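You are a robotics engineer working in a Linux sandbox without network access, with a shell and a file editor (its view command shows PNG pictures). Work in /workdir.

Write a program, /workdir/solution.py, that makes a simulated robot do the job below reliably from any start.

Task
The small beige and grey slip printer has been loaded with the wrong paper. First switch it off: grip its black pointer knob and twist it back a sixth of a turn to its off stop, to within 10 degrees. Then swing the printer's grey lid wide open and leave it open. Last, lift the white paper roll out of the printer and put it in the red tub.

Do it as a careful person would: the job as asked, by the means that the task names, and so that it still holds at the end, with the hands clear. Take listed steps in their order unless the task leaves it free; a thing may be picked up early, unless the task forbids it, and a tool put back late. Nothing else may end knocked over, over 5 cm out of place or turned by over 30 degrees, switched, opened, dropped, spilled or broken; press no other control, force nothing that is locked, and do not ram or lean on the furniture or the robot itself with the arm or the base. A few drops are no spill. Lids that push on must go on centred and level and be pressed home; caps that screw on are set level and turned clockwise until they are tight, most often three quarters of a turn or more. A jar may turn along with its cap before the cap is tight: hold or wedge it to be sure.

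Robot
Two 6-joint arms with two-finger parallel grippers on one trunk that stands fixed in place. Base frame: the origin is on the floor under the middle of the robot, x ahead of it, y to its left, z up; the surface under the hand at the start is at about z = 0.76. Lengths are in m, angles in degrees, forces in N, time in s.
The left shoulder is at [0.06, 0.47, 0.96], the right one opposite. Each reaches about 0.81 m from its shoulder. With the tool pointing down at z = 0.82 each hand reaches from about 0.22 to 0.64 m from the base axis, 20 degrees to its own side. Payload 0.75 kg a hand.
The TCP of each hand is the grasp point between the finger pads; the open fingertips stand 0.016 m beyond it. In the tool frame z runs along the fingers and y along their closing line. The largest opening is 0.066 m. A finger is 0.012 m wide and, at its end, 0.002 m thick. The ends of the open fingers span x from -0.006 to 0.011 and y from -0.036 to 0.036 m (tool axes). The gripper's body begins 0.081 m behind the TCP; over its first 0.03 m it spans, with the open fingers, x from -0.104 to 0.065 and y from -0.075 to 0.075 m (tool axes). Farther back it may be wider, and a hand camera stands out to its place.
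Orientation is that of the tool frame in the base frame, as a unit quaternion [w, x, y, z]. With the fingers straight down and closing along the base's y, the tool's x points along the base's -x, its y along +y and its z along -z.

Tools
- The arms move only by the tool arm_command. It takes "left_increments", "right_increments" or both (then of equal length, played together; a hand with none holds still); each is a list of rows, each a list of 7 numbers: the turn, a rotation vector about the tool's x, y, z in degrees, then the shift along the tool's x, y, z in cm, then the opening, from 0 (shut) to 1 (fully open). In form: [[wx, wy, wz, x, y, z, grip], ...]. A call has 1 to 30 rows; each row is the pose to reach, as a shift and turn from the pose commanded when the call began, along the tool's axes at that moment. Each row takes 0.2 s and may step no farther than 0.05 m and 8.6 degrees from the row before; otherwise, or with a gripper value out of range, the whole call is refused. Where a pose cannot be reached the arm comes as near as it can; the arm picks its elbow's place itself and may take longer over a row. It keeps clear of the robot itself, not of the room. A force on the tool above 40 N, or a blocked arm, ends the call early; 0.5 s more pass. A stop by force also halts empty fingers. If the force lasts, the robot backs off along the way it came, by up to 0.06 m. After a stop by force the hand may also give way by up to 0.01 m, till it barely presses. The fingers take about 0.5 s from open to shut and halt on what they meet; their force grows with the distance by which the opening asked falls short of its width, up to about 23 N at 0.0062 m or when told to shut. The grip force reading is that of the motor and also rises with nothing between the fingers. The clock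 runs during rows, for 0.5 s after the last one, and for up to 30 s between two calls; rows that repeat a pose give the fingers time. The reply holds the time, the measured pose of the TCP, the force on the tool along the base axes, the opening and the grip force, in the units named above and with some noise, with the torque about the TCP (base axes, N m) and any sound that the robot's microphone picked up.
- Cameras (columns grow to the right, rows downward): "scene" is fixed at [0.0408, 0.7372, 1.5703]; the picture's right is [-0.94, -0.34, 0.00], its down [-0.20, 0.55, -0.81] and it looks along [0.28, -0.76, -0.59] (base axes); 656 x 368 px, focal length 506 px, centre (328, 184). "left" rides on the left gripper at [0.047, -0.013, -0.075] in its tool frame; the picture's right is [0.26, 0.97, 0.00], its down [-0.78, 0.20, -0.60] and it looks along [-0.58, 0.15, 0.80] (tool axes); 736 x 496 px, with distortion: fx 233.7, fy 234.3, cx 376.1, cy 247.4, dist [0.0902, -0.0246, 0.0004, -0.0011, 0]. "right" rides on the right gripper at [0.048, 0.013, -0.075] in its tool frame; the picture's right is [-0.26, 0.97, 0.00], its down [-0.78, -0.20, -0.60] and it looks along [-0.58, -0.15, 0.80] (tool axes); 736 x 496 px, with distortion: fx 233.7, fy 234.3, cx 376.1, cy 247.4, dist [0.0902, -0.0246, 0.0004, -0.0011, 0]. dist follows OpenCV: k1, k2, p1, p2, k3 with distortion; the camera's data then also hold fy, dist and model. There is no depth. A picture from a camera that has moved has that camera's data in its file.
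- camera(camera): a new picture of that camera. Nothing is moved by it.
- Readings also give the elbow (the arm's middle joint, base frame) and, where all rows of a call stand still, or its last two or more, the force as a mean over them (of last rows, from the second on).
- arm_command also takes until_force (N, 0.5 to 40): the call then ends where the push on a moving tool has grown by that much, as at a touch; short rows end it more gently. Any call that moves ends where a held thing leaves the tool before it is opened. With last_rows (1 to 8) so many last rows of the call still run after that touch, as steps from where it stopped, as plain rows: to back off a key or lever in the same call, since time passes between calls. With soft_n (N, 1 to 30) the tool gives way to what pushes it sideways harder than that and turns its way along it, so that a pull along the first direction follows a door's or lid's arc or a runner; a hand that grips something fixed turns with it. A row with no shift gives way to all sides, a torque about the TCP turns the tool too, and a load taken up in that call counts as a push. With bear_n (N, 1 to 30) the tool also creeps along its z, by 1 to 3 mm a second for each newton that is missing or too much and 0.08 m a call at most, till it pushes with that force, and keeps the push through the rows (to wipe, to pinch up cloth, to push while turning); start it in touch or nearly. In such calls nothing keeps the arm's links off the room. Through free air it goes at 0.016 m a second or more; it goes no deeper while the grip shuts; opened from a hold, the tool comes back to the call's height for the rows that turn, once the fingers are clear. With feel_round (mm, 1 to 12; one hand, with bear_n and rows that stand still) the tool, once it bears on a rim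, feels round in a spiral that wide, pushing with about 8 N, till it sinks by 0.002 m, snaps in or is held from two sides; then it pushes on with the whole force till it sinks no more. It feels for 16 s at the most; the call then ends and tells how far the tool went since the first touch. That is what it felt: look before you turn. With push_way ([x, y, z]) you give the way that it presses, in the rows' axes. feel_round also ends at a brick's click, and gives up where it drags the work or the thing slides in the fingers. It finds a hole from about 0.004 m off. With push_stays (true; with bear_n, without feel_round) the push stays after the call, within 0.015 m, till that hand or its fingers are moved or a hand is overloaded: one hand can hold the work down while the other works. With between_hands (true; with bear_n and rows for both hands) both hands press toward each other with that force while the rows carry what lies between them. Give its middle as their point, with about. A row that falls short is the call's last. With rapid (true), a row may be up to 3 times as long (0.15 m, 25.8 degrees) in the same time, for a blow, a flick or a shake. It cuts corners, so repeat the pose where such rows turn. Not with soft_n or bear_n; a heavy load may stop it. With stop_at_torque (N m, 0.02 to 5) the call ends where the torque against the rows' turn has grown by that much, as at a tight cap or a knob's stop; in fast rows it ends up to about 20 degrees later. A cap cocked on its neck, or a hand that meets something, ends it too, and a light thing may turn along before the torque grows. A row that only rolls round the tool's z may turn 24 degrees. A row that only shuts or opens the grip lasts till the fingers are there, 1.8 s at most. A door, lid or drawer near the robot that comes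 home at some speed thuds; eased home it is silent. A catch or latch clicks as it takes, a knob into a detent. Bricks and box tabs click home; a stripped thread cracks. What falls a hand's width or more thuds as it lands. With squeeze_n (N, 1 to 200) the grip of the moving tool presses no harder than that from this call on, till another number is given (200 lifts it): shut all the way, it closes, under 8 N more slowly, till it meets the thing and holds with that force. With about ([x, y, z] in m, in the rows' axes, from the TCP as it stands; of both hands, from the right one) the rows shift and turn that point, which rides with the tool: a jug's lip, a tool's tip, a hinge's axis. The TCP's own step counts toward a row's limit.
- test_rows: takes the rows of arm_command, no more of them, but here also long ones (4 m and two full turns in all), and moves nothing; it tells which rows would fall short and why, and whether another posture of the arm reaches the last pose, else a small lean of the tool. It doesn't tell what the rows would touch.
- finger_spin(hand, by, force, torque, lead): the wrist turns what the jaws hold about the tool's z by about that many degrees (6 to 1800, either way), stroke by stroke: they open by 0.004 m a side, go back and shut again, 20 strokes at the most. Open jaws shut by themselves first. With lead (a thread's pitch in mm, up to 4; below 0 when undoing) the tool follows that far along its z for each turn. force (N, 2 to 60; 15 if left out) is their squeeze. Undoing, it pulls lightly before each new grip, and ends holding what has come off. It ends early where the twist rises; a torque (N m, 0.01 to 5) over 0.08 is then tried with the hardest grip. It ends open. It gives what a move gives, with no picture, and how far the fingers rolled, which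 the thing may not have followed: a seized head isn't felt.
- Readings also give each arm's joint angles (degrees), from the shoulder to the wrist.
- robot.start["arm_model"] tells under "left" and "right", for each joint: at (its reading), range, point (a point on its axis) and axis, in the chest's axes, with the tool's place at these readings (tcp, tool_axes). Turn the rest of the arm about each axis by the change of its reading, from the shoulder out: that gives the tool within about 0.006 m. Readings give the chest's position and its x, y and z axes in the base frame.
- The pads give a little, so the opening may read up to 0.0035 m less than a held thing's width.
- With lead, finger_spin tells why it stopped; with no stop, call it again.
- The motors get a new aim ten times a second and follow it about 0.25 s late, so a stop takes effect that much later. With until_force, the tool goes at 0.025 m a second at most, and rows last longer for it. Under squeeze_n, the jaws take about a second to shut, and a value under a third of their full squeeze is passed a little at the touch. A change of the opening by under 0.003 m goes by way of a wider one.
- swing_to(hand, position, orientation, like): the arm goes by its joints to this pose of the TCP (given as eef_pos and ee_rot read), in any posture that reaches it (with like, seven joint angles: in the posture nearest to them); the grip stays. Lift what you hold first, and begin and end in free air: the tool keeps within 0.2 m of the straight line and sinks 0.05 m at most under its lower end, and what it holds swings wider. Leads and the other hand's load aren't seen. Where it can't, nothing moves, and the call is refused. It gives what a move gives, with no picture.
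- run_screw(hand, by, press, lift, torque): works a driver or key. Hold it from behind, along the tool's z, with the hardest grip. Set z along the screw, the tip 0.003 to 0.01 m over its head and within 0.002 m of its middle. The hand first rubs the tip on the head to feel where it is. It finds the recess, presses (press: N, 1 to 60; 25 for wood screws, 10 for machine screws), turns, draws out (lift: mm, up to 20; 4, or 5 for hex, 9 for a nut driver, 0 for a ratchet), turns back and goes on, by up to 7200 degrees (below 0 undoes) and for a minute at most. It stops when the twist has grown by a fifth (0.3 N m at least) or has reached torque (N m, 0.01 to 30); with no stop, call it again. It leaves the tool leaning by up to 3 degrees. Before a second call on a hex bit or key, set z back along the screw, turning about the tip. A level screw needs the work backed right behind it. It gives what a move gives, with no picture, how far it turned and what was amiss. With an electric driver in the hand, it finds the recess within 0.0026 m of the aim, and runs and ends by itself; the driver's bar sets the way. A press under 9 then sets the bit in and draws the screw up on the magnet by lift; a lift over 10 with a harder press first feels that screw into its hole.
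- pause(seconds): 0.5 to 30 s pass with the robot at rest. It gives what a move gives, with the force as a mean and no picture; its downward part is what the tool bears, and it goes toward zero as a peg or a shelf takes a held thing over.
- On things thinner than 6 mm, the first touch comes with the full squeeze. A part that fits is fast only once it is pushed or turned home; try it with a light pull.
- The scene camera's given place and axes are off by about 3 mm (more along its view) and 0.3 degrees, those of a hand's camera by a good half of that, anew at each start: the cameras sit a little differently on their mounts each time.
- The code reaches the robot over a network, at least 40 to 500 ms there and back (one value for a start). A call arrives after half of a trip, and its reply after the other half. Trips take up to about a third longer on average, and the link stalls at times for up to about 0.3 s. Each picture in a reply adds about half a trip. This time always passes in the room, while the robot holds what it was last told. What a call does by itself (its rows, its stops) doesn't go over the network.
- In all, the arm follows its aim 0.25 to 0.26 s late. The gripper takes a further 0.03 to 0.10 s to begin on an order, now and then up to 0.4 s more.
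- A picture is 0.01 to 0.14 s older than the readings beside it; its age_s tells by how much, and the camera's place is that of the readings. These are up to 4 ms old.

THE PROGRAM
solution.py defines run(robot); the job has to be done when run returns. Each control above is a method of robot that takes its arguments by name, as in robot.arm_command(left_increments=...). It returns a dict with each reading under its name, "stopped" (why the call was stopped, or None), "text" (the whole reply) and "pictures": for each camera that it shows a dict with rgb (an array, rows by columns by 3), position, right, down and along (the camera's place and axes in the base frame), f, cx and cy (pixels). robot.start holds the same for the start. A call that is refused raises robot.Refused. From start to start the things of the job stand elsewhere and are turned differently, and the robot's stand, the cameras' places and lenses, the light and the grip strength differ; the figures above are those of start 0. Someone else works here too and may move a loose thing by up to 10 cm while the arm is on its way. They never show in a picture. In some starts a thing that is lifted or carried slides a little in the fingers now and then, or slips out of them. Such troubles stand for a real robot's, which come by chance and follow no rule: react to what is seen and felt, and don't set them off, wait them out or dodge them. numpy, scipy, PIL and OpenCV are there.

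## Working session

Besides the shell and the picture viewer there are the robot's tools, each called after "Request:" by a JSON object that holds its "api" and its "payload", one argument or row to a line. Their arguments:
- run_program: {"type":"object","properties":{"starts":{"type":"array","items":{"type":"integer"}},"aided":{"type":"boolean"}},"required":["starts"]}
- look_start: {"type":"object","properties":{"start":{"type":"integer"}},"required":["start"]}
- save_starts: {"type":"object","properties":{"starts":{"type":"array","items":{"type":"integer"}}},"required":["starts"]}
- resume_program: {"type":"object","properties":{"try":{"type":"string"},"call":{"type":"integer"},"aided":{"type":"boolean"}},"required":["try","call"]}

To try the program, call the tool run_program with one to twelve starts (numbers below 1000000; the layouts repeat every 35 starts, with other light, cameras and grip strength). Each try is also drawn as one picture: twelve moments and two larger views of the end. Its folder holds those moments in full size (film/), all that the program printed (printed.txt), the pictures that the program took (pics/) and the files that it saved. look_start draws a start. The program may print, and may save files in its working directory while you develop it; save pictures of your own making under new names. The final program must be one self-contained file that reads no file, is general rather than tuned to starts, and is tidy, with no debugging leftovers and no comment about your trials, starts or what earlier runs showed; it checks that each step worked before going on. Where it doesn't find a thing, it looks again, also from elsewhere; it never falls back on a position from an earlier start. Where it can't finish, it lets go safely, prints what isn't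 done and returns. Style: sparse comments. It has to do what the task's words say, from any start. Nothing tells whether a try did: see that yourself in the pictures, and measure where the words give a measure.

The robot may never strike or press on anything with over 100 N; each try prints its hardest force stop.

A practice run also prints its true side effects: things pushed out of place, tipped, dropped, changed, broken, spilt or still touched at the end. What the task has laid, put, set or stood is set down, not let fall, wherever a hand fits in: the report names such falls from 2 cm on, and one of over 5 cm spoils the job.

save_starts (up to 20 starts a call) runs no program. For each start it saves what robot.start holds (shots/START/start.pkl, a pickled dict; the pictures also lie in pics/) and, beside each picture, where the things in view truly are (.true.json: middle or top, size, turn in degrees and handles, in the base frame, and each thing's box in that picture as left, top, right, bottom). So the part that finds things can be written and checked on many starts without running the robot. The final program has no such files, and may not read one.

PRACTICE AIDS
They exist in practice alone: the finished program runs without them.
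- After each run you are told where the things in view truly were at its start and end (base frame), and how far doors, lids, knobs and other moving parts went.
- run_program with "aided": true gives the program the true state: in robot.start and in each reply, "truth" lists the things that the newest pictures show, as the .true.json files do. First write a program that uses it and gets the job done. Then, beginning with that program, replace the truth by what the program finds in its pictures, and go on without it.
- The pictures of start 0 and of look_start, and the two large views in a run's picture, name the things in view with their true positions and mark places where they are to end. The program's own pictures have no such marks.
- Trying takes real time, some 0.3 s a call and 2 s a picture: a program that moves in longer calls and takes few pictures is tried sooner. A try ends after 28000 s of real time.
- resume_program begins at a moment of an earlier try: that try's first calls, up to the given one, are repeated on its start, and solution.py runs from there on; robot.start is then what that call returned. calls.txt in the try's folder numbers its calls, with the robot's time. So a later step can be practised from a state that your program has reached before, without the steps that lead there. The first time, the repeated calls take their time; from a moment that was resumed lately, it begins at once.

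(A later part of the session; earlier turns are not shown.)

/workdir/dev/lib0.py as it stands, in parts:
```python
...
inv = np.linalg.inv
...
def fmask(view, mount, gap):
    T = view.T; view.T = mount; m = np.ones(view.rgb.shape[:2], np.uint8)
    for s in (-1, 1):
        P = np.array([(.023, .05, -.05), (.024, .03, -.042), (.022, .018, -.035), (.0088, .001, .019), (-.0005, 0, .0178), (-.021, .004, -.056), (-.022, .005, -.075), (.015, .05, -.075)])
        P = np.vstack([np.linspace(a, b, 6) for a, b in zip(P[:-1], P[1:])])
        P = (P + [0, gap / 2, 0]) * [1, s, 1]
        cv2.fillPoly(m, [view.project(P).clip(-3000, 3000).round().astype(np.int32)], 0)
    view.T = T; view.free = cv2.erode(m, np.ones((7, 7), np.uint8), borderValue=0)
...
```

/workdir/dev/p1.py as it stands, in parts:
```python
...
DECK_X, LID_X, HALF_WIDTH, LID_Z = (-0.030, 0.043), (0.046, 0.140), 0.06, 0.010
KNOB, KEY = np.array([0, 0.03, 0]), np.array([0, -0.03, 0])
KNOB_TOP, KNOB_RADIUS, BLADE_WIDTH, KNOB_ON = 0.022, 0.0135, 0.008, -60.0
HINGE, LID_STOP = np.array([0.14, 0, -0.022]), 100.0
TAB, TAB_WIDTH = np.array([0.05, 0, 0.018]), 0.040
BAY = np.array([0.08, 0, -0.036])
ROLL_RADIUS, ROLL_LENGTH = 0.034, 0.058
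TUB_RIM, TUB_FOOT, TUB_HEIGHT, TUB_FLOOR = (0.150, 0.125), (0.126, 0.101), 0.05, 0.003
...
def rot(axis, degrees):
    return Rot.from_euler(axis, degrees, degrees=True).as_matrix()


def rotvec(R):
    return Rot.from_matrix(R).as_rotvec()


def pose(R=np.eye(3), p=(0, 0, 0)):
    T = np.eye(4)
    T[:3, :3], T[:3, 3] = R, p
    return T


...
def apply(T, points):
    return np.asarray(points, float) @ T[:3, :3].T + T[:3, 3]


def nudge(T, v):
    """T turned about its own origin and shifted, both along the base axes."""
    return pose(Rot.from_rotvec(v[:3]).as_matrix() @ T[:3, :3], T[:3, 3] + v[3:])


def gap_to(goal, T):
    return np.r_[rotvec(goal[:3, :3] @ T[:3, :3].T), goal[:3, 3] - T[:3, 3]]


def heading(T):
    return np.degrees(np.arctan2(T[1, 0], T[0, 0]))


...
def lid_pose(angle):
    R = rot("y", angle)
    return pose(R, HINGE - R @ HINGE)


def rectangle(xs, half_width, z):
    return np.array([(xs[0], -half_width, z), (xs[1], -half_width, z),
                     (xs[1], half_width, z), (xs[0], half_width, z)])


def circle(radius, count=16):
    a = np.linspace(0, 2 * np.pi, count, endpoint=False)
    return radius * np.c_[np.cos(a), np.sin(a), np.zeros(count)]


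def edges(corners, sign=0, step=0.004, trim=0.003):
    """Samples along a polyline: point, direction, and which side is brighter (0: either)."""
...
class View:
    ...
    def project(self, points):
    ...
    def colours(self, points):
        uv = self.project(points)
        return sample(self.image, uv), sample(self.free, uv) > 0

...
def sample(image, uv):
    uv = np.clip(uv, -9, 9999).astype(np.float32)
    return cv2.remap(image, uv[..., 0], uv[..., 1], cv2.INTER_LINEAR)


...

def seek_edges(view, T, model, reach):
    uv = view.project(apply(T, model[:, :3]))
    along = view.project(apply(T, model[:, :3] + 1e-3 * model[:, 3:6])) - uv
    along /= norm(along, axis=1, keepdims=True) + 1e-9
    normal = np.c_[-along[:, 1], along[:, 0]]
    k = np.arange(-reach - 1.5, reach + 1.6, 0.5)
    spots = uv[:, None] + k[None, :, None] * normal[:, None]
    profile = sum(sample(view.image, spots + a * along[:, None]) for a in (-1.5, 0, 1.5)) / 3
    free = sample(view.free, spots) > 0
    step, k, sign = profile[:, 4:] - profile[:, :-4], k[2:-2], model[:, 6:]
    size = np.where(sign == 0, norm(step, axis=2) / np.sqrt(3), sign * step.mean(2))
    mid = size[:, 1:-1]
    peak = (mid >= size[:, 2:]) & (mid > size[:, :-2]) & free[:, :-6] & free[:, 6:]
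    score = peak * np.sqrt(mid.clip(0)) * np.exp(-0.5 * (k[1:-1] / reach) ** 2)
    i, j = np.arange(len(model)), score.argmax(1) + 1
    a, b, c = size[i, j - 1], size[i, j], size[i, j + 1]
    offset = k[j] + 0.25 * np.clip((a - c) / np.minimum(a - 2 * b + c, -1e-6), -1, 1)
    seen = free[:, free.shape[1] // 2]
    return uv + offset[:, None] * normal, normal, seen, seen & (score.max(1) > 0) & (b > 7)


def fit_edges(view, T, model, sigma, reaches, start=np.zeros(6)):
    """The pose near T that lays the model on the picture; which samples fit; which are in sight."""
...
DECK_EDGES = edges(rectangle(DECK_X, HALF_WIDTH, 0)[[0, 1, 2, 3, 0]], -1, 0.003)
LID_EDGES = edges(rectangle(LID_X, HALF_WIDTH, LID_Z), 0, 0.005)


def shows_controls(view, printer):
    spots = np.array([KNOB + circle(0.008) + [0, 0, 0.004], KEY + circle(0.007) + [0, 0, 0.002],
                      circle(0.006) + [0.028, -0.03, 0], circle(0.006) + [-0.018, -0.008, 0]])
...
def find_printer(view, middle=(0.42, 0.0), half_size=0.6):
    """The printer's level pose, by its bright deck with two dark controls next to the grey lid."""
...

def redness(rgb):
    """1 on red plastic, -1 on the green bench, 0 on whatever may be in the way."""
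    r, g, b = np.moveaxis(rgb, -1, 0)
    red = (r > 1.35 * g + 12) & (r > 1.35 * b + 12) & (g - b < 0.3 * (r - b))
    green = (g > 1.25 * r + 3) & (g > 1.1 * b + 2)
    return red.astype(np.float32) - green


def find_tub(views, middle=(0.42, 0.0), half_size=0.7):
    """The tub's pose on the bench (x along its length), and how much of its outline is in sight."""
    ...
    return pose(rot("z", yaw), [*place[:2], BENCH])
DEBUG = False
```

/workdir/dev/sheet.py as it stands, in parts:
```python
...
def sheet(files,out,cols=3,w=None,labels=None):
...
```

View /workdir/dev/v.png

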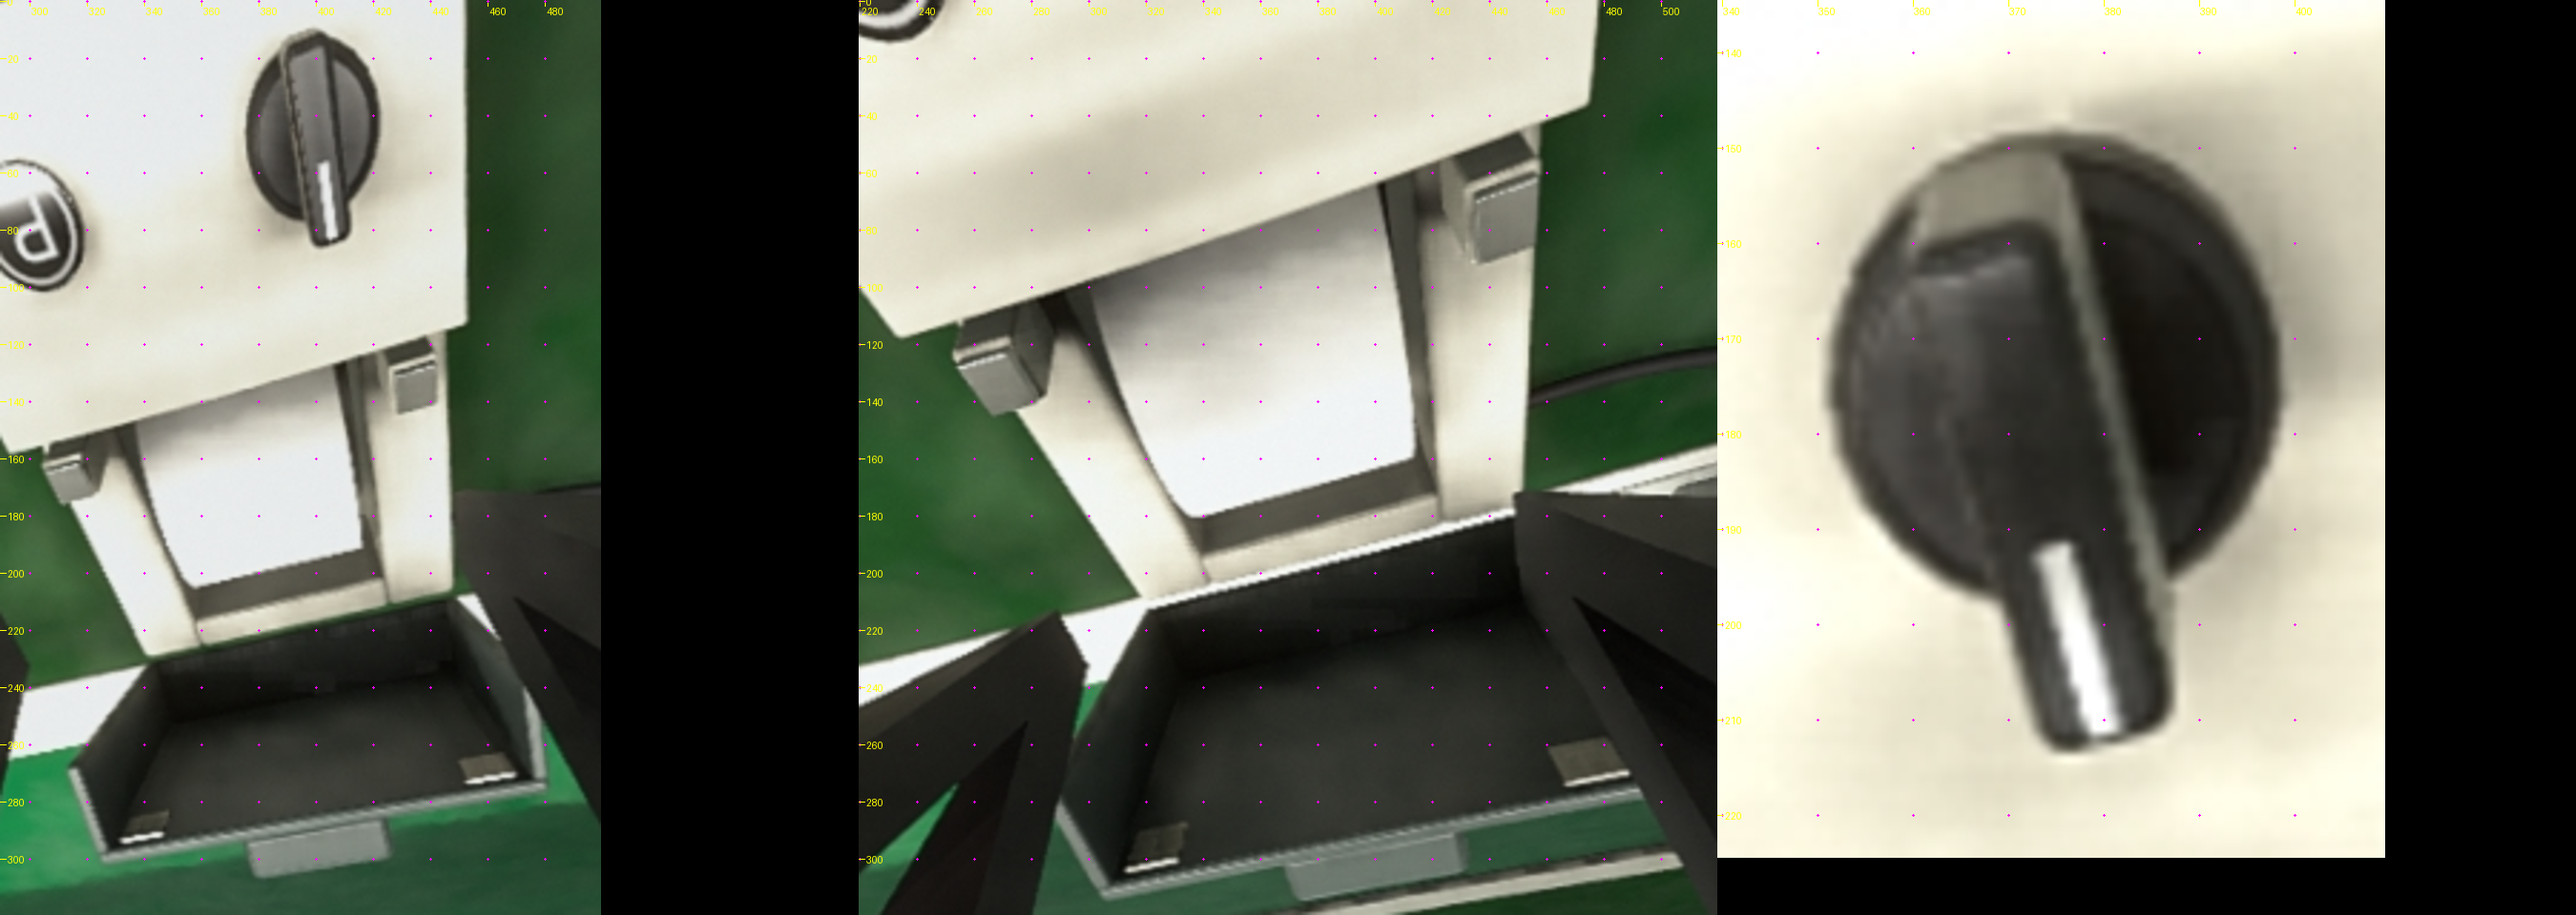

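```bash
cd /workdir; python - <<'E'
s=open('dev/p1.py').read()
new='''def pointer_angle(view, printer):
    """Where the knob's white mark points, in degrees from its off stop."""
    angles, shifts = np.arange(-90, 31.0), np.arange(-0.002, 0.0021, 0.00025)
    along, across = np.linspace(0.0045, 0.012, 10), np.array([0, -0.002, 0.002])
    x, shift, y = np.meshgrid(along, shifts, across)
    spots = np.stack([x, y + shift, np.full(x.shape, KNOB_TOP)], -1).reshape(-1, 3)
    rgb, free = view.colours(np.array([apply(printer @ pose(rot("z", a), KNOB), spots) for a in angles]))
    grey = (rgb.min(2) * free).reshape(len(angles), *x.shape)
    ridge = (grey[..., 0] - grey[..., 1:].max(-1)).mean(2).max(1)
    if DEBUG: print('   ridge', ridge.max().round())
    return angles[ridge > 0.9 * ridge.max()].mean() if ridge.max() > 25 else None


def lid_angle(view, printer):
    top, skirt = rectangle(LID_X, HALF_WIDTH, LID_Z), rectangle(LID_X, HALF_WIDTH, -0.020)
    model = np.vstack([edges([skirt[1], skirt[0], top[0], top[3], skirt[3], skirt[2]]),
                       edges(top[:2]), edges(top[2:])])
    angles, scores = np.arange(0, LID_STOP + 5), []
    for angle in angles:
        uv, _, normal = edge_pixels(view, printer @ lid_pose(angle), model)
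        spots = uv[:, None] + np.array([-2, 2])[:, None] * normal[:, None]
        seen = sample(view.free, spots).all(1)
        step = norm(np.diff(sample(view.image, spots), axis=1)[:, 0], axis=1)
        scores.append((np.minimum(step / 25, 1) * seen).sum() / max(seen.sum(), 0.6 * len(seen)))
    if DEBUG: print('   lid', np.round(scores, 2)[::4], max(scores))
    return angles[np.argmax(scores)] if max(scores) > 0.5 else None


def redness('''
s=s.replace('def redness(',new)
s=s.replace('''def seek_edges(view, T, model, reach):
    uv = view.project(apply(T, model[:, :3]))
    along = view.project(apply(T, model[:, :3] + 1e-3 * model[:, 3:6])) - uv
    along /= norm(along, axis=1, keepdims=True) + 1e-9
    normal = np.c_[-along[:, 1], along[:, 0]]
''','''def edge_pixels(view, T, model):
    uv = view.project(apply(T, model[:, :3]))
    along = view.project(apply(T, model[:, :3] + 1e-3 * model[:, 3:6])) - uv
    along /= norm(along, axis=1, keepdims=True) + 1e-9
    return uv, along, np.c_[-along[:, 1], along[:, 0]]


def seek_edges(view, T, model, reach):
    uv, along, normal = edge_pixels(view, T, model)
''')
s=s.replace('''LID_EDGES = edges(rectangle(LID_X, HALF_WIDTH, LID_Z), 0, 0.005)
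''','''LID_EDGES = edges(rectangle(LID_X, HALF_WIDTH, LID_Z), 0, 0.005)
WALL_EDGES = edges(rectangle((0.075, LID_X[1]), HALF_WIDTH, HINGE[2]), 0, 0.005)
ROLL_TOP = circle(ROLL_RADIUS, 36)[7:15, [0, 2, 1]]
ROLL_EDGES = np.vstack([edges(ROLL_TOP + [0, side * ROLL_LENGTH / 2, 0], -side, trim=0.0015) for side in (-1, 1)])
''')
open('dev/p1.py','w').write(s)
E
cat > dev/dbg.py <<'E'
import cv2,numpy as np
def draw(view, items, s=2):
    im = cv2.resize(view.image.clip(0,255).astype(np.uint8), None, fx=s, fy=s, interpolation=cv2.INTER_CUBIC)
    for X, col in items:
        for u in view.project(X).reshape(-1, 2):
            if np.abs(u).max() < 5000: cv2.circle(im, tuple(int(round(16 * ((a + .5) * s - .5))) for a in u), 18, col, -1, cv2.LINE_AA, 4)
    return im
E
cat > dev/t6.py <<'E'
import sys,pickle,time; sys.path.insert(0,'dev')
import lib0
import p1; from p1 import *
from dbg import draw; from sheet import sheet
p1.DEBUG=True
L=pickle.load(open('runs/005_start4/log.pkl','rb')); ims=[]
for k in (0,1,2,9,10,11,32,33,35):
    l=L[k]; v=View(l['pictures']['right']); v.rgb=v.image; v.T=v.T@inv(lib0.MOUNT)@l['mount']; lib0.fmask(v,l['mount'],l['gap'])
    E=np.vstack([DECK_EDGES,LID_EDGES if k<30 else WALL_EDGES])
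    P,good,seen=fit_edges(v,l['P'],E,[.03]*3+[.005]*3,(6,4,3,2))
    a=lid_angle(v,P)
    print(k,good.sum(),seen.sum(),pointer_angle(v,P),a)
    if k>30:
        R,g,se=fit_edges(v,P@pose(p=BAY),ROLL_EDGES,[1e-5,1e-5,.05,1e-3,.005,1e-3],(8,5,3,2)); print('roll',g.mean(),(gap_to(inv(P)@R,pose(p=BAY))*1000).round(1))
        ims.append(draw(v,[(apply(P,E[good,:3]),(0,0,255)),(apply(P,E[~good,:3]),(255,0,0)),(apply(R,ROLL_EDGES[:,:3]),(255,0,255)),(apply(P@lid_pose(a),np.vstack([LID_EDGES[:,:3],LID_EDGES[:,:3]-[0,0,.03]])),(255,255,0))])[:700,450:1350])
sheet(ims,'dev/v.png',2)
E
python dev/t6.py
```

```text
   lid [0.64 0.61 0.57 0.4  0.37 0.38 0.34 0.37 0.28 0.29 0.51 0.59 0.74 0.55 0.48 0.35 0.38 0.4  0.37 0.45 0.53 0.51 0.39 0.33 0.31 0.29 0.28] 0.7740016473787967
   ridge 113.0
0 170 171 -60.5 46.0
   lid [0.85 0.69 0.68 0.63 0.53 0.55 0.47 0.36 0.3  0.25 0.26 0.26 0.17 0.2  0.2  0.17 0.14 0.13 0.13 0.12 0.13 0.12 0.13 0.13 0.11 0.12 0.11] 0.8544634555248504
   ridge 103.0
1 100 113 -60.0 1.0
   lid [0.8  0.58 0.46 0.34 0.3  0.28 0.27 0.15 0.14 0.03 0.05 0.02 0.02 0.   0.   0.   0.   0.   0.   0.   0.   0.   0.   0.   0.   0.   0.  ] 0.816101
   ridge 116.0
2 85 94 -60.5 1.0
   lid [0.29 0.24 0.27 0.22 0.17 0.11 0.3  0.44 0.24 0.2  0.39 0.42 0.22 0.33 0.18 0.17 0.19 0.18 0.15 0.13 0.14 0.13 0.11 0.15 0.11 0.11 0.12] 0.48386434
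   ridge 158.0
9 114 114 0.5 None
   lid [0.73 0.66 0.63 0.5  0.49 0.45 0.45 0.39 0.49 0.37 0.33 0.41 0.4  0.35 0.31 0.3  0.29 0.46 0.47 0.43 0.46 0.47 0.47 0.47 0.41 0.49 0.5 ] 0.734367509321733
   ridge 169.0
10 155 166 -1.0 1.0
   lid [0.54 0.46 0.39 0.3  0.25 0.28 0.18 0.19 0.17 0.24 0.23 0.18 0.22 0.22 0.48 0.5  0.55 0.29 0.31 0.28 0.24 0.24 0.22 0.25 0.25 0.19 0.19] 0.5811180345939867
   ridge 187.0
11 112 112 -0.5 1.0
   lid [0.65 0.64 0.44 0.34 0.34 0.34 0.41 0.43 0.56 0.38 0.37 0.54 0.57 0.59 0.49 0.63 0.89 0.75 0.57 0.57 0.56 0.5  0.5  0.47 0.43 0.41 0.38] 0.9021412831432415
   ridge 133.0
32 133 135 0.0 63.0
roll 1.0 [-0.   0.   1.7 -0.1 -0.1  0.4]
   lid [0.6  0.45 0.34 0.32 0.24 0.3  0.37 0.43 0.3  0.29 0.34 0.21 0.14 0.2  0.26 0.48 0.68 0.53 0.43 0.51 0.67 0.66 0.63 0.59 0.54 0.5  0.49] 0.7560757
   ridge 0.0
33 88 104 None 67.0
roll 1.0 [-0.   0.   0.2 -0.3  0.8  0.6]
   lid [0.82 0.73 0.66 0.57 0.55 0.54 0.51 0.5  0.5  0.46 0.38 0.46 0.46 0.26 0.23 0.25 0.23 0.2  0.19 0.25 0.28 0.2  0.17 0.15 0.14 0.14 0.13] 0.8152680507926053
   ridge 44.0
35 111 144 16.5 0.0
roll 0.10714285714285714 [-0.   0.  -4.1 -0.   2.6  0. ]
```

View /workdir/dev/v.png

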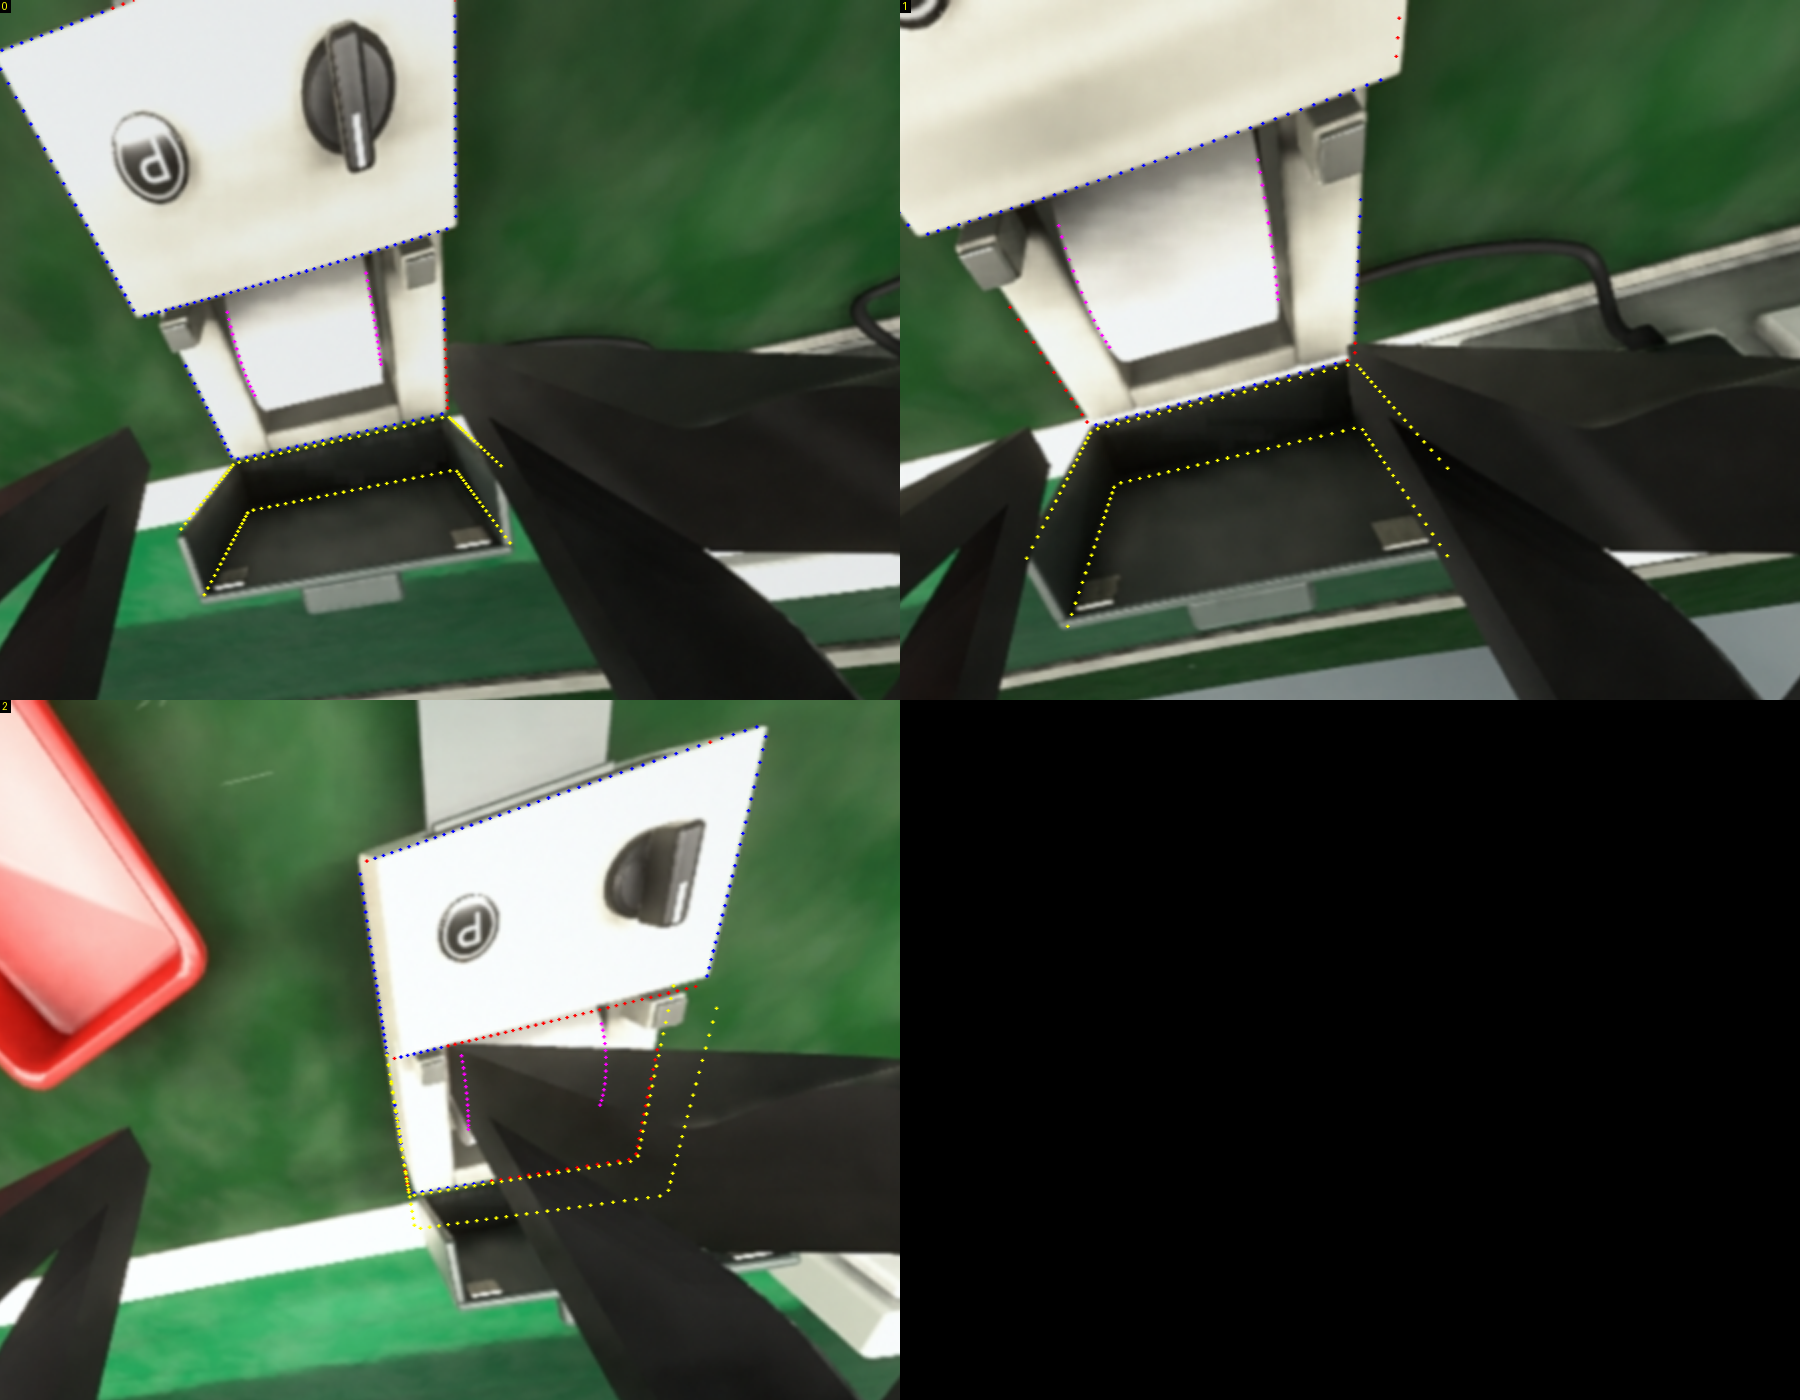

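```bash
cd /workdir; python - <<'E'
s=open('dev/p1.py').read()
s=s.replace("WALL_EDGES = edges(rectangle((0.075, LID_X[1]), HALF_WIDTH, HINGE[2]), 0, 0.005)","WALL_EDGES = edges(rectangle((0.078, 0.136), 0.0565, HINGE[2]), -1, 0.005)")
s=s.replace('''def lid_angle(view, printer):
''','''def bay_shows(view, printer):
    spots = [circle(0.005) + p for p in ([0.028, -0.03, 0], [0.085, -0.046, HINGE[2]], [0.085, 0.046, HINGE[2]])]
    deck, *walls = np.median(view.colours(apply(printer, spots))[0].mean(2), axis=1)
    if DEBUG: print('   bay', deck.round(), np.round(walls))
    return max(walls) > 0.75 * deck


def lid_angle(view, printer):
    if not bay_shows(view, printer):
        return 0.0
''').replace("np.arange(0, LID_STOP + 5)","np.arange(40, LID_STOP + 5)").replace("DEBUG = False\n","")
open('dev/p1.py','w').write(s)
E
cat > dev/p2.py <<'E'


# The robot

DOWN = np.diag([-1.0, 1.0, -1.0])
FINGERTIP, OPENING = np.array([0.003, 0, 0.017]), 0.066
MOUNT = pose(Rot.from_rotvec([-25.674, -33.380, 100.820], degrees=True).as_matrix(), [0.04715, 0.0126, -0.0743])
FINGER_EDGES = np.vstack([
    edges([(0.0116, -0.0724, -0.0204), (0.0084, -0.0336, 0.0191),
           (-0.0009, -0.0331, 0.0176), (-0.0380, -0.0491, -0.0434)], -1, 0.0015, 0.001),
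    edges([(0.0124, 0.0645, -0.0204), (0.0088, 0.0335, 0.0191),
           (-0.0002, 0.0327, 0.0176), (-0.0417, 0.0457, -0.0434)], 1, 0.0015, 0.001)])
FINGER_OUTLINE = edges([(0.023, 0.05, -0.05), (0.024, 0.03, -0.042), (0.022, 0.018, -0.035),
                        (0.0088, 0.001, 0.019), (-0.0005, 0, 0.0178), (-0.021, 0.004, -0.056),
                        (-0.022, 0.005, -0.075), (0.015, 0.05, -0.075)], step=0.008, trim=0)[:, :3]

# How far each joint trails its command: against its last motion, and always.
JOINT_DRAG = np.radians([0.15, 0.91, 0.34, 0.10, 0.11, 0.19])
JOINT_SAG = np.radians([0.01, -0.82, 0.09, -0.01, -0.21, 0.07])
# With the wrist farther than this from the shoulder, joint friction reads as a push on the tool.
WRIST_REACH, WRIST_BEHIND = 0.54, 0.2


class Unfinished(Exception):
    pass


def hand(tip, yaw=0.0, pitch=0.0):
    """Tool pose with the fingertips at a point, pointing down and by pitch degrees ahead."""
    R = rot("z", yaw) @ rot("y", -pitch) @ DOWN
    return pose(R, tip - R @ FINGERTIP)


def above(T, height):
    return pose(p=[0, 0, height]) @ T


class Arm:
    def __init__(self, robot, side):
        self.robot, self.side = robot, side
        model, chest = robot.start["arm_model"][side], np.array(robot.start["chest position"])
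        self.joints = norm(model["axis"], axis=1) > 0.5
        self.axes, self.points = np.array(model["axis"])[self.joints], (model["point"] + chest)[self.joints]
        self.home, self.home_tcp = np.radians(model["at"])[self.joints], model["tcp"] + chest
        self.misreading, self.drag, self.grip = np.zeros(6), np.zeros(6), 1.0
        self.note(robot.start)
        self.command = self.reading

    def note(self, reply):
        w, x, y, z = reply[f"{self.side}_ee_rot"]
        self.reading = pose(Rot.from_quat([x, y, z, w]).as_matrix(), reply[f"{self.side}_eef_pos"])
        self.angles = np.radians(reply[f"{self.side}_joint angles"])[self.joints]
        self.gap = reply[f"{self.side}_finger_gap"]

    @property
    def at(self):
        return nudge(self.reading, self.misreading)

    def kinematics(self, angles, drag):
        """The Jacobian, and the joints' expected lag behind their command."""
        T, axes, points = np.eye(4), [], []
        for axis, point, angle in zip(self.axes, self.points, angles - self.home):
            axes.append(T[:3, :3] @ axis)
            points.append(apply(T, point))
            R = Rot.from_rotvec(axis * angle).as_matrix()
            T = T @ pose(R, point - R @ point)
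        lag = JOINT_DRAG * drag + JOINT_SAG
        lag[1] *= (norm((points[4] - points[1])[:2]) / 0.5) ** 0.4
        return np.c_[axes, np.cross(axes, apply(T, self.home_tcp) - points)].T, lag

    def eased(self, T):
        """T, leaned about the fingertips as far as it takes to keep the elbow bent."""
        tip = apply(T, FINGERTIP)
        for _ in range(20):
            out = apply(T, [0, 0, -WRIST_BEHIND]) - self.points[1]
            if norm(out) < WRIST_REACH:
                break
            axis = np.cross(T[:3, 2], out)
            R = Rot.from_rotvec(axis / norm(axis), degrees=True).as_matrix()
            T = pose(R, tip - R @ tip) @ T
        return T

    def send(self, commands, **options):
        for k in range(0, len(commands), 30):
            steps = [inv(self.command) @ T for T in commands[k:k + 30]]
            rows = [np.r_[np.degrees(rotvec(S[:3, :3])), 100 * S[:3, 3], self.grip].tolist() for S in steps]
            reply = self.robot.arm_command(**{f"{self.side}_increments": rows}, **options)
            self.note(reply)
            if reply["stopped"]:
                if DEBUG: print('   STOP', reply['text'].split('time_s')[0][:300], reply[self.side + '_force'], self.gap)
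                self.command = self.reading
                return False
            self.command = self.command @ steps[-1]
        return True

    def move(self, *goals, step=0.025):
        """Go through the poses, leading the soft joints by their lag. False if the arm was stopped."""
        T, angles, commands = self.reading, self.angles, []
        J, lag = self.kinematics(angles, self.drag)
        rest = gap_to(self.command, T) - J @ lag
        for goal in goals:
            way = gap_to(nudge(goal, -self.misreading), T)
            count = 1 + int(max(norm(way[3:]) / step, norm(way[:3]) / np.radians(5)))
            for _ in range(count):
                turn = np.linalg.lstsq(J, way / count, rcond=1e-3)[0]
                T, angles = nudge(T, way / count), angles + turn
                self.drag += (np.sign(turn) - self.drag) * (1 - np.exp(-np.abs(turn) / np.radians(0.25)))
                rest *= np.exp(-norm(way[3:]) / count / 0.15)
                J, lag = self.kinematics(angles, self.drag)
                commands.append(nudge(T, J @ lag + rest))
        done = self.send(commands + commands[-1:])
        if DEBUG: log_move(self, goals[-1], len(commands))
        return done

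    def reach(self, *goals, within=0.006, step=0.025):
        stops = not self.move(*goals, step=step)
        for _ in range(4):
            if norm(gap_to(goals[-1], self.at)[3:] * [1, 1, 0.5]) < within:
                return
            if stops > 1:
                raise Unfinished("something stops the arm")
            stops += not self.move(goals[-1], step=0.01)

    def fingers(self, gap, **options):
        self.grip = gap / OPENING
        for _ in range(3):
            if self.send([self.command] * 2, **options):
                break

    def holds(self, width):
        return width - 0.006 < self.gap < width + 0.004
E
cat > dev/p3.py <<'E'


# The job

class Job:
    def __init__(self, robot):
        self.robot, self.arm = robot, Arm(robot, "right")
        self.mount, self.mount_fit = MOUNT, 0.5
        self.printer = self.tub = None
        self.lid_open = False

    def hand_view(self):
        view = View(self.robot.camera(camera="right")["pictures"]["right"])
        tool, view.T = view.T @ inv(MOUNT), MOUNT
        if self.arm.gap > OPENING - 0.0005 and self.mount_fit < 0.9:
            shift, good, _ = fit_edges(view, np.eye(4), FINGER_EDGES, [1e-5] * 3 + [0.003] * 3, (12, 8, 5, 3, 2))
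            if good.mean() > self.mount_fit:
                self.mount, self.mount_fit = inv(shift) @ MOUNT, good.mean()
        view.T = self.mount
        for side in (-1, 1):
            outline = view.project((FINGER_OUTLINE + [0, self.arm.gap / 2, 0]) * [1, side, 1])
            cv2.fillPoly(view.free, [outline.clip(-3000, 3000).round().astype(np.int32)], 0)
        view.free = cv2.erode(view.free, np.ones((7, 7), np.uint8), borderValue=0)
        view.T = nudge(tool, self.arm.misreading) @ self.mount
        if DEBUG: log_view(self, view, 'right')
        return view

    def scene_view(self):
        view = View(self.robot.camera(camera="scene")["pictures"]["scene"])
        if DEBUG: log_view(self, view, 'scene')
        return view

    def on_printer(self, tip, yaw=0.0, pitch=0.0):
        return self.arm.eased(self.printer @ hand(tip, yaw, pitch))

    def register(self, view, guess=None):
        """Correct the arm's idea of where it is by the printer's edges in a hand picture."""
        sigma = [0.012] * 3 + [0.005] * 3 if guess is None else [0.06] * 3 + [0.015] * 3
        guess = self.printer if guess is None else guess
        model = np.vstack([DECK_EDGES, WALL_EDGES if bay_shows(view, guess) else LID_EDGES])
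        fits = []
        for dx, dy in ((0, 0), (0.006, 0), (-0.006, 0), (0, 0.006), (0, -0.006)):
            T, good, seen = fit_edges(view, guess, model, sigma, (12, 8, 5, 3, 2), [0, 0, 0, dx, dy, 0])
            fits.append((good.sum() / max(seen.sum(), 40), T))
            if fits[-1][0] > 0.93:
                break
        share, T = max(fits, key=lambda f: f[0])
        if DEBUG: print('  REG', len(fits), round(share, 2), seen.sum(), (gap_to(T, self.printer) * ([57.3] * 3 + [1000] * 3)).round(1), 'tip', (1000 * apply(inv(T) @ self.arm.at, FINGERTIP)).round(1))
        if share < 0.75:
            return False
        fix = self.printer @ inv(T)
        self.arm.misreading = gap_to(fix @ self.arm.at, self.arm.reading)
        view.T = fix @ view.T
        return True

    def look_from(self, tip, yaw=0.0, pitch=0.0, within=0.006):
        self.arm.reach(self.on_printer(tip, yaw, pitch), within=within)
        view = self.hand_view()
        self.register(view)
        return view

    def descend(self, T):
        self.arm.reach(above(T, 0.008), within=0.003, step=0.008)
        self.arm.reach(T, within=0.0012, step=0.004)

    def rise(self, height):
        self.arm.reach(above(self.arm.at, height), step=0.015)

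    def park_left_arm(self):
        left = Arm(self.robot, "left")
        x, y, z = left.at[:3, 3]
        if y < 0.3:
            left.reach(pose(DOWN, [0.26, y, max(z, 1.15)]), pose(DOWN, [0.26, 0.4, max(z, 1.15)]))

    def locate_printer(self):
        self.printer = find_printer(self.scene_view())
        self.arm.reach(self.on_printer([-0.03, 0, 0.13], 0, 5))
        view = self.hand_view()
        self.register(view, find_printer(view, self.printer[:2, 3], 0.25))

    def switch_off(self):
        for _ in range(4):
            angle = pointer_angle(self.look_from([-0.01, 0.02, 0.06]), self.printer)
            if DEBUG: print('KNOB', angle)
            if abs(angle) < 5:
                return
            self.look_from(KNOB + [0, 0, 0.04], angle)
            self.arm.fingers(0.03)
            tip = KNOB + [0, 0, 0.009]
            self.descend(self.on_printer(tip, angle))
            self.arm.fingers(0, squeeze_n=15)
            if DEBUG: peek(self, 'knob grip')
            if self.arm.holds(BLADE_WIDTH):
                self.arm.move(*[self.on_printer(tip, a) for a in np.linspace(angle, 6, 16)[1:]])
            if DEBUG: peek(self, 'knob turned')
            self.arm.fingers(0.03)
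            self.rise(0.035)
            self.arm.fingers(OPENING)
        raise Unfinished("the knob is not at its off stop")

    def lift_lid(self):
        def on_tab(angle):
            T = hand(apply(lid_pose(angle), TAB), 0, np.interp(angle, [0, 75], [15, 42]))
            return self.arm.eased(self.printer @ T) @ pose(p=[0, 0, 0.003])

        self.look_from(TAB + [0, 0, 0.03], 0, 15)
        self.descend(on_tab(0))
        self.arm.fingers(0, squeeze_n=12)
        if DEBUG: peek(self, 'tab grip')
        if self.arm.holds(TAB_WIDTH):
            self.arm.move(*[on_tab(a) for a in np.linspace(3, 75, 25)])
        if DEBUG: peek(self, 'arc end'); self.scene_view()
        self.arm.fingers(OPENING)
        self.rise(0.035)

    def push_lid(self, angle):
        height = 0.045

        def on_underside(a, off):
            inner, outer = apply(lid_pose(a), [[LID_X[1], 0, 0.007], [LID_X[0], 0, 0.007]])
            x = np.interp(height, [inner[2], outer[2]], [inner[0], outer[0]])
            return self.on_printer([x - off, 0, height], 0, 45)

        self.arm.fingers(0.02)
        self.arm.reach(on_underside(angle, 0.04), within=0.003)
        self.arm.reach(on_underside(LID_STOP, 0.004), within=0.003, step=0.006)
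        if DEBUG: peek(self, 'pushed'); self.scene_view()
        self.arm.reach(on_underside(LID_STOP, 0.08))
        self.arm.fingers(OPENING)

    def open_lid(self):
        self.lift_lid()
        for _ in range(4):
            angle = lid_angle(self.look_from([0.03, 0, 0.09], 0, 8), self.printer)
            if DEBUG: print('LID', angle)
            if angle > LID_STOP - 7:
                return
            if angle < 50:
                self.lift_lid()
            else:
                self.push_lid(angle)
        raise Unfinished("the lid is not wide open")

    def move_roll(self):
        self.tub = find_tub([self.scene_view()])
        self.arm.reach(self.arm.eased(hand(self.tub[:3, 3] + [-0.03, 0, 0.18])))
        self.tub = find_tub([self.hand_view()], self.tub[:2, 3], 0.3)
        if DEBUG: print('TUB', self.tub[:2, 3].round(3), heading(self.tub))
        self.look_from([0.03, 0, 0.07], 0, 8)
        view = self.look_from(BAY + [0, 0, ROLL_RADIUS + 0.02], 0, 20, 0.003)
        roll, good, _ = fit_edges(view, self.printer @ pose(p=BAY), ROLL_EDGES,
                                  [1e-5, 1e-5, 0.03, 0.001, 0.005, 0.001], (12, 8, 5, 3, 2))
        if DEBUG: print('ROLL', good.mean(), (1000 * apply(inv(self.printer), roll[:3, 3])).round(1))
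        self.arm.reach(self.arm.eased(roll @ hand([0, 0, ROLL_RADIUS + 0.006], 0, 20)), within=0.0012)
        if DEBUG: peek(self, 'over roll')
        self.descend(self.arm.eased(roll @ hand([0.002, 0, 0.017], 0, 20)))
        if DEBUG: peek(self, 'at roll')
        self.arm.fingers(0, squeeze_n=200)
        held = inv(self.arm.at) @ roll
        if DEBUG: peek(self, 'roll grip'); self.scene_view()
        self.arm.reach(self.arm.eased(above(self.arm.at, 0.095)), step=0.01)
        if DEBUG: peek(self, 'lifted')
        T = hand([0, 0, 0], 0, 10)
        T[:3, 3] += self.tub[:3, 3] + [0, 0, TUB_FLOOR + ROLL_RADIUS] - (T @ held)[:3, 3]
        self.arm.reach(above(T, 0.1))
        if DEBUG: peek(self, 'over tub'); self.scene_view()
        self.descend(T)
        if DEBUG: peek(self, 'in tub')
        self.arm.fingers(OPENING)
        self.rise(0.12)
        if DEBUG: peek(self, 'end')


def run(robot):
    job = Job(robot)
    job.park_left_arm()
    job.locate_printer()
    job.switch_off()
    job.open_lid()
    job.move_roll()
E
cat > dev/tail.py <<'E'


import pickle, io, contextlib, traceback, copy
np.set_printoptions(suppress=True, linewidth=220, legacy='1.25')
DEBUG = True
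LOG, STATE = [], {}
class Spy:
    def __init__(s, robot): s._r = robot; s.start = robot.start; s.Refused = robot.Refused
    def __getattr__(s, n):
        def call(**k):
            r = getattr(s._r, n)(**k); STATE['n'] = STATE.get('n', 0) + 1; STATE['last'] = r
            if 'time_s' in r: STATE['reading'] = {k: v for k, v in r.items() if k not in ('text', 'pictures')}
            if r.get('heard'): print('   HEARD', r['heard'], 'call', STATE['n'])
            return r
        return call
def truths():
    return {t['name']: t for t in STATE['last'].get('truth', []) if 'centre' in t and t['name'] in ('printer lid', 'printer power switch', 'paper roll', 'rejects tub', 'slip printer')}
def log_move(arm, goal, n):
    r = STATE['reading']
    print('    mv', STATE['n'], 't', r['time_s'], 'rows', n, 'at', arm.at[:3, 3].round(3), 'err', (-gap_to(goal, arm.at) * ([57.3] * 3 + [1000] * 3)).round(1), 'F', r[arm.side + '_force'], 'elb', r[arm.side + '_joint angles'][3], 'gap', arm.gap, r[arm.side + '_finger_force'])
def log_view(job, view, cam):
    LOG.append(dict(cam=cam, view=view.__dict__, rgb=STATE['last']['pictures'][cam]['rgb'], printer=job.printer, tub=job.tub, gap=job.arm.gap, mount=job.mount, call=STATE['n'], truth=truths(), tag=''))
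    print('  PIC', len(LOG) - 1, cam, 'call', STATE['n'], {k[-4:]: t.get('now', t['centre']) for k, t in truths().items()} or '')
def peek(job, tag):
    if not PEEK: return print('PEEK', tag, 'gap', job.arm.gap, 'call', STATE['n'])
    keep = job.arm.misreading, job.mount, job.mount_fit
    print('PEEK', tag, 'gap', job.arm.gap); v = job.hand_view(); LOG[-1]['tag'] = tag
    if 'tub' not in tag and 'end' not in tag: job.register(copy.copy(v))
    job.arm.misreading, job.mount, job.mount_fit = keep
_run = run
def run(robot):
    b = io.StringIO()
    try:
        with contextlib.redirect_stdout(b): _run(Spy(robot))
    except Exception: b.write(traceback.format_exc()); print(traceback.format_exc()[-600:])
    open('trace.txt', 'w').write(b.getvalue())
    print('; '.join(l for l in b.getvalue().split('\n') if l[:1].strip() and not l.startswith('PEEK'))[:500])
    for l in LOG: l['view'] = {k: v for k, v in l['view'].items() if k != 'image'}
    pickle.dump(LOG, open('log.pkl', 'wb'))
E
cat > dev/build.py <<'E'
import sys,re
mode=sys.argv[1] if len(sys.argv)>1 else 'dev'
s=''.join(open(f'/workdir/dev/p{i}.py').read() for i in (1,2,3))
open('/workdir/dev/core.py','w').write(s+'\nDEBUG = False\n')
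if mode=='final':
    s=''.join(l for l in s.splitlines(True) if 'DEBUG' not in l)
else:
    s+=open('/workdir/dev/tail.py').read()+f"PEEK = {mode=='peek'}\n"
    for f in sys.argv[2:]: s+=open(f).read()
open('/workdir/solution.py','w').write(s); compile(s,'s','exec'); print(mode,len(s.splitlines()),'lines')
E
python dev/build.py peek; df -h /workdir | tail -1
```

```text
peek 653 lines
/dev/vda        252G  1.8G   80G   3% /
```

Request:
{"api": "run_program", "payload": {
  "starts": [4],
  "aided": true
}}

```text
start 4: the program ran to its end; ended at 93 s after 71 calls; force stops 0; side effects: none; picture: runs/007_start4/film.png
truly, at the start (base frame, m): printer power switch middle [0.35, -0.07, 0.851], turned to 60.0 degrees (shut 0.0, open 60.0); printer lid middle [0.446, -0.1, 0.845], turned to -0.0 degrees (shut 0.0, open 100.0); paper roll middle [0.43, -0.1, 0.806], turned -90.0 degrees; rejects tub top [0.29, -0.317, 0.763], turned -72.0 degrees; dust flap middle [0.485, -0.568, 0.955], turned to 89.3 degrees (shut 0.0, open 150.0); print key middle [0.35, -0.13, 0.844], slid to -0.0 (shut 0.0, open 0.002); dust flap middle [0.496, -0.57, 0.935], turned to 77.0 degrees (shut 0.0, open 150.0); battery carton middle [0.377, -0.622, 0.954], turned -90.0 degrees; battery carton middle [0.39, -0.625, 0.934], turned -88.0 degrees; slip printer middle [0.373, -0.1, 0.803], turned -90.0 degrees; rejects tub middle [0.29, -0.317, 0.785], turned -72.0 degrees; carton lid middle [0.486, -0.621, 0.946], turned to 81.9 degrees (shut 0.0, open 175.0); slip printer plug middle [0.543, 0.085, 0.845], turned -90.0 degrees; tuck tongue middle [0.501, -0.621, 0.95], turned to 75.4 degrees (shut -20.0, open 90.0); battery carton middle [0.385, -0.641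, 0.913], turned -90.0 degrees; dust flap middle [0.502, -0.59, 0.894], turned to 83.3 degrees (shut 0.0, open 150.0)
truly, at the end (base frame, m): printer power switch middle [0.351, -0.07, 0.851], turned to 0.0 degrees (shut 0.0, open 60.0); printer lid middle [0.522, -0.102, 0.86], turned to 100.0 degrees (shut 0.0, open 100.0); paper roll middle [0.294, -0.318, 0.797], turned -90.0 degrees; rejects tub top [0.29, -0.317, 0.763], turned -72.0 degrees; rejects tub middle [0.29, -0.317, 0.785], turned -72.0 degrees; print key middle [0.35, -0.13, 0.844], slid to -0.0 (shut 0.0, open 0.002); slip printer middle [0.373, -0.1, 0.803], turned -91.0 degrees; battery carton middle [0.377, -0.622, 0.954], turned -90.0 degrees; dust flap middle [0.485, -0.568, 0.955], turned to 89.3 degrees (shut 0.0, open 150.0); battery carton middle [0.39, -0.625, 0.934], turned -88.0 degrees; dust flap middle [0.496, -0.57, 0.935], turned to 77.0 degrees (shut 0.0, open 150.0); battery carton middle [0.388, -0.629, 0.893], turned -97.0 degrees; battery carton middle [0.387, -0.62, 0.852], turned -105.0 degrees; battery carton middle [0.392, -0.625, 0.872], turned -101.0 degrees; battery carton middle [0.385, -0.641, 0.913], turned -90.0 degrees; dust flap middle [0.493, -0.588, 0.914], turned to 81.0 degrees (shut 0.0, open 150.0)
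truly, parts that move: printer power switch turns from 0 (shut) to 60 (open) degrees: 60 at the start, -0 to 60 on the way, 0 at the end; printer lid turns from 0 (shut) to 100 (open) degrees: -0 at the start, -0 to 100 on the way, 100 at the end; dust flap turns from 0 (shut) to 150 (open) degrees: 89.3 at the start, 89.3 to 89.3 on the way, 89.3 at the end; print key slides from 0 (shut) to 2 (open) mm: -0 at the start, -0 to -0 on the way, -0 at the end; dust flap turns from 0 (shut) to 150 (open) degrees: 77 at the start, 77 to 77 on the way, 77 at the end; carton lid turns from 0 (shut) to 175 (open) degrees: 81.9 at the start, 81.9 to 81.9 on the way, 81.9 at the end; tuck tongue turns from -20 (shut) to 90 (open) degrees: 75.4 at the start, 75.4 to 75.4 on the way, 75.4 at the end; dust flap turns from 0 (shut) to 150 (open) degrees: 83.3 at the start, 83.3 to 83.3 on the way, 83.3 at the end
KNOB -59.5; KNOB 0.0; LID 104.0; TUB [ 0.287 -0.321] 18.0; ROLL 0.6785714285714286 [ 80.4  -1.  -36.9]
```

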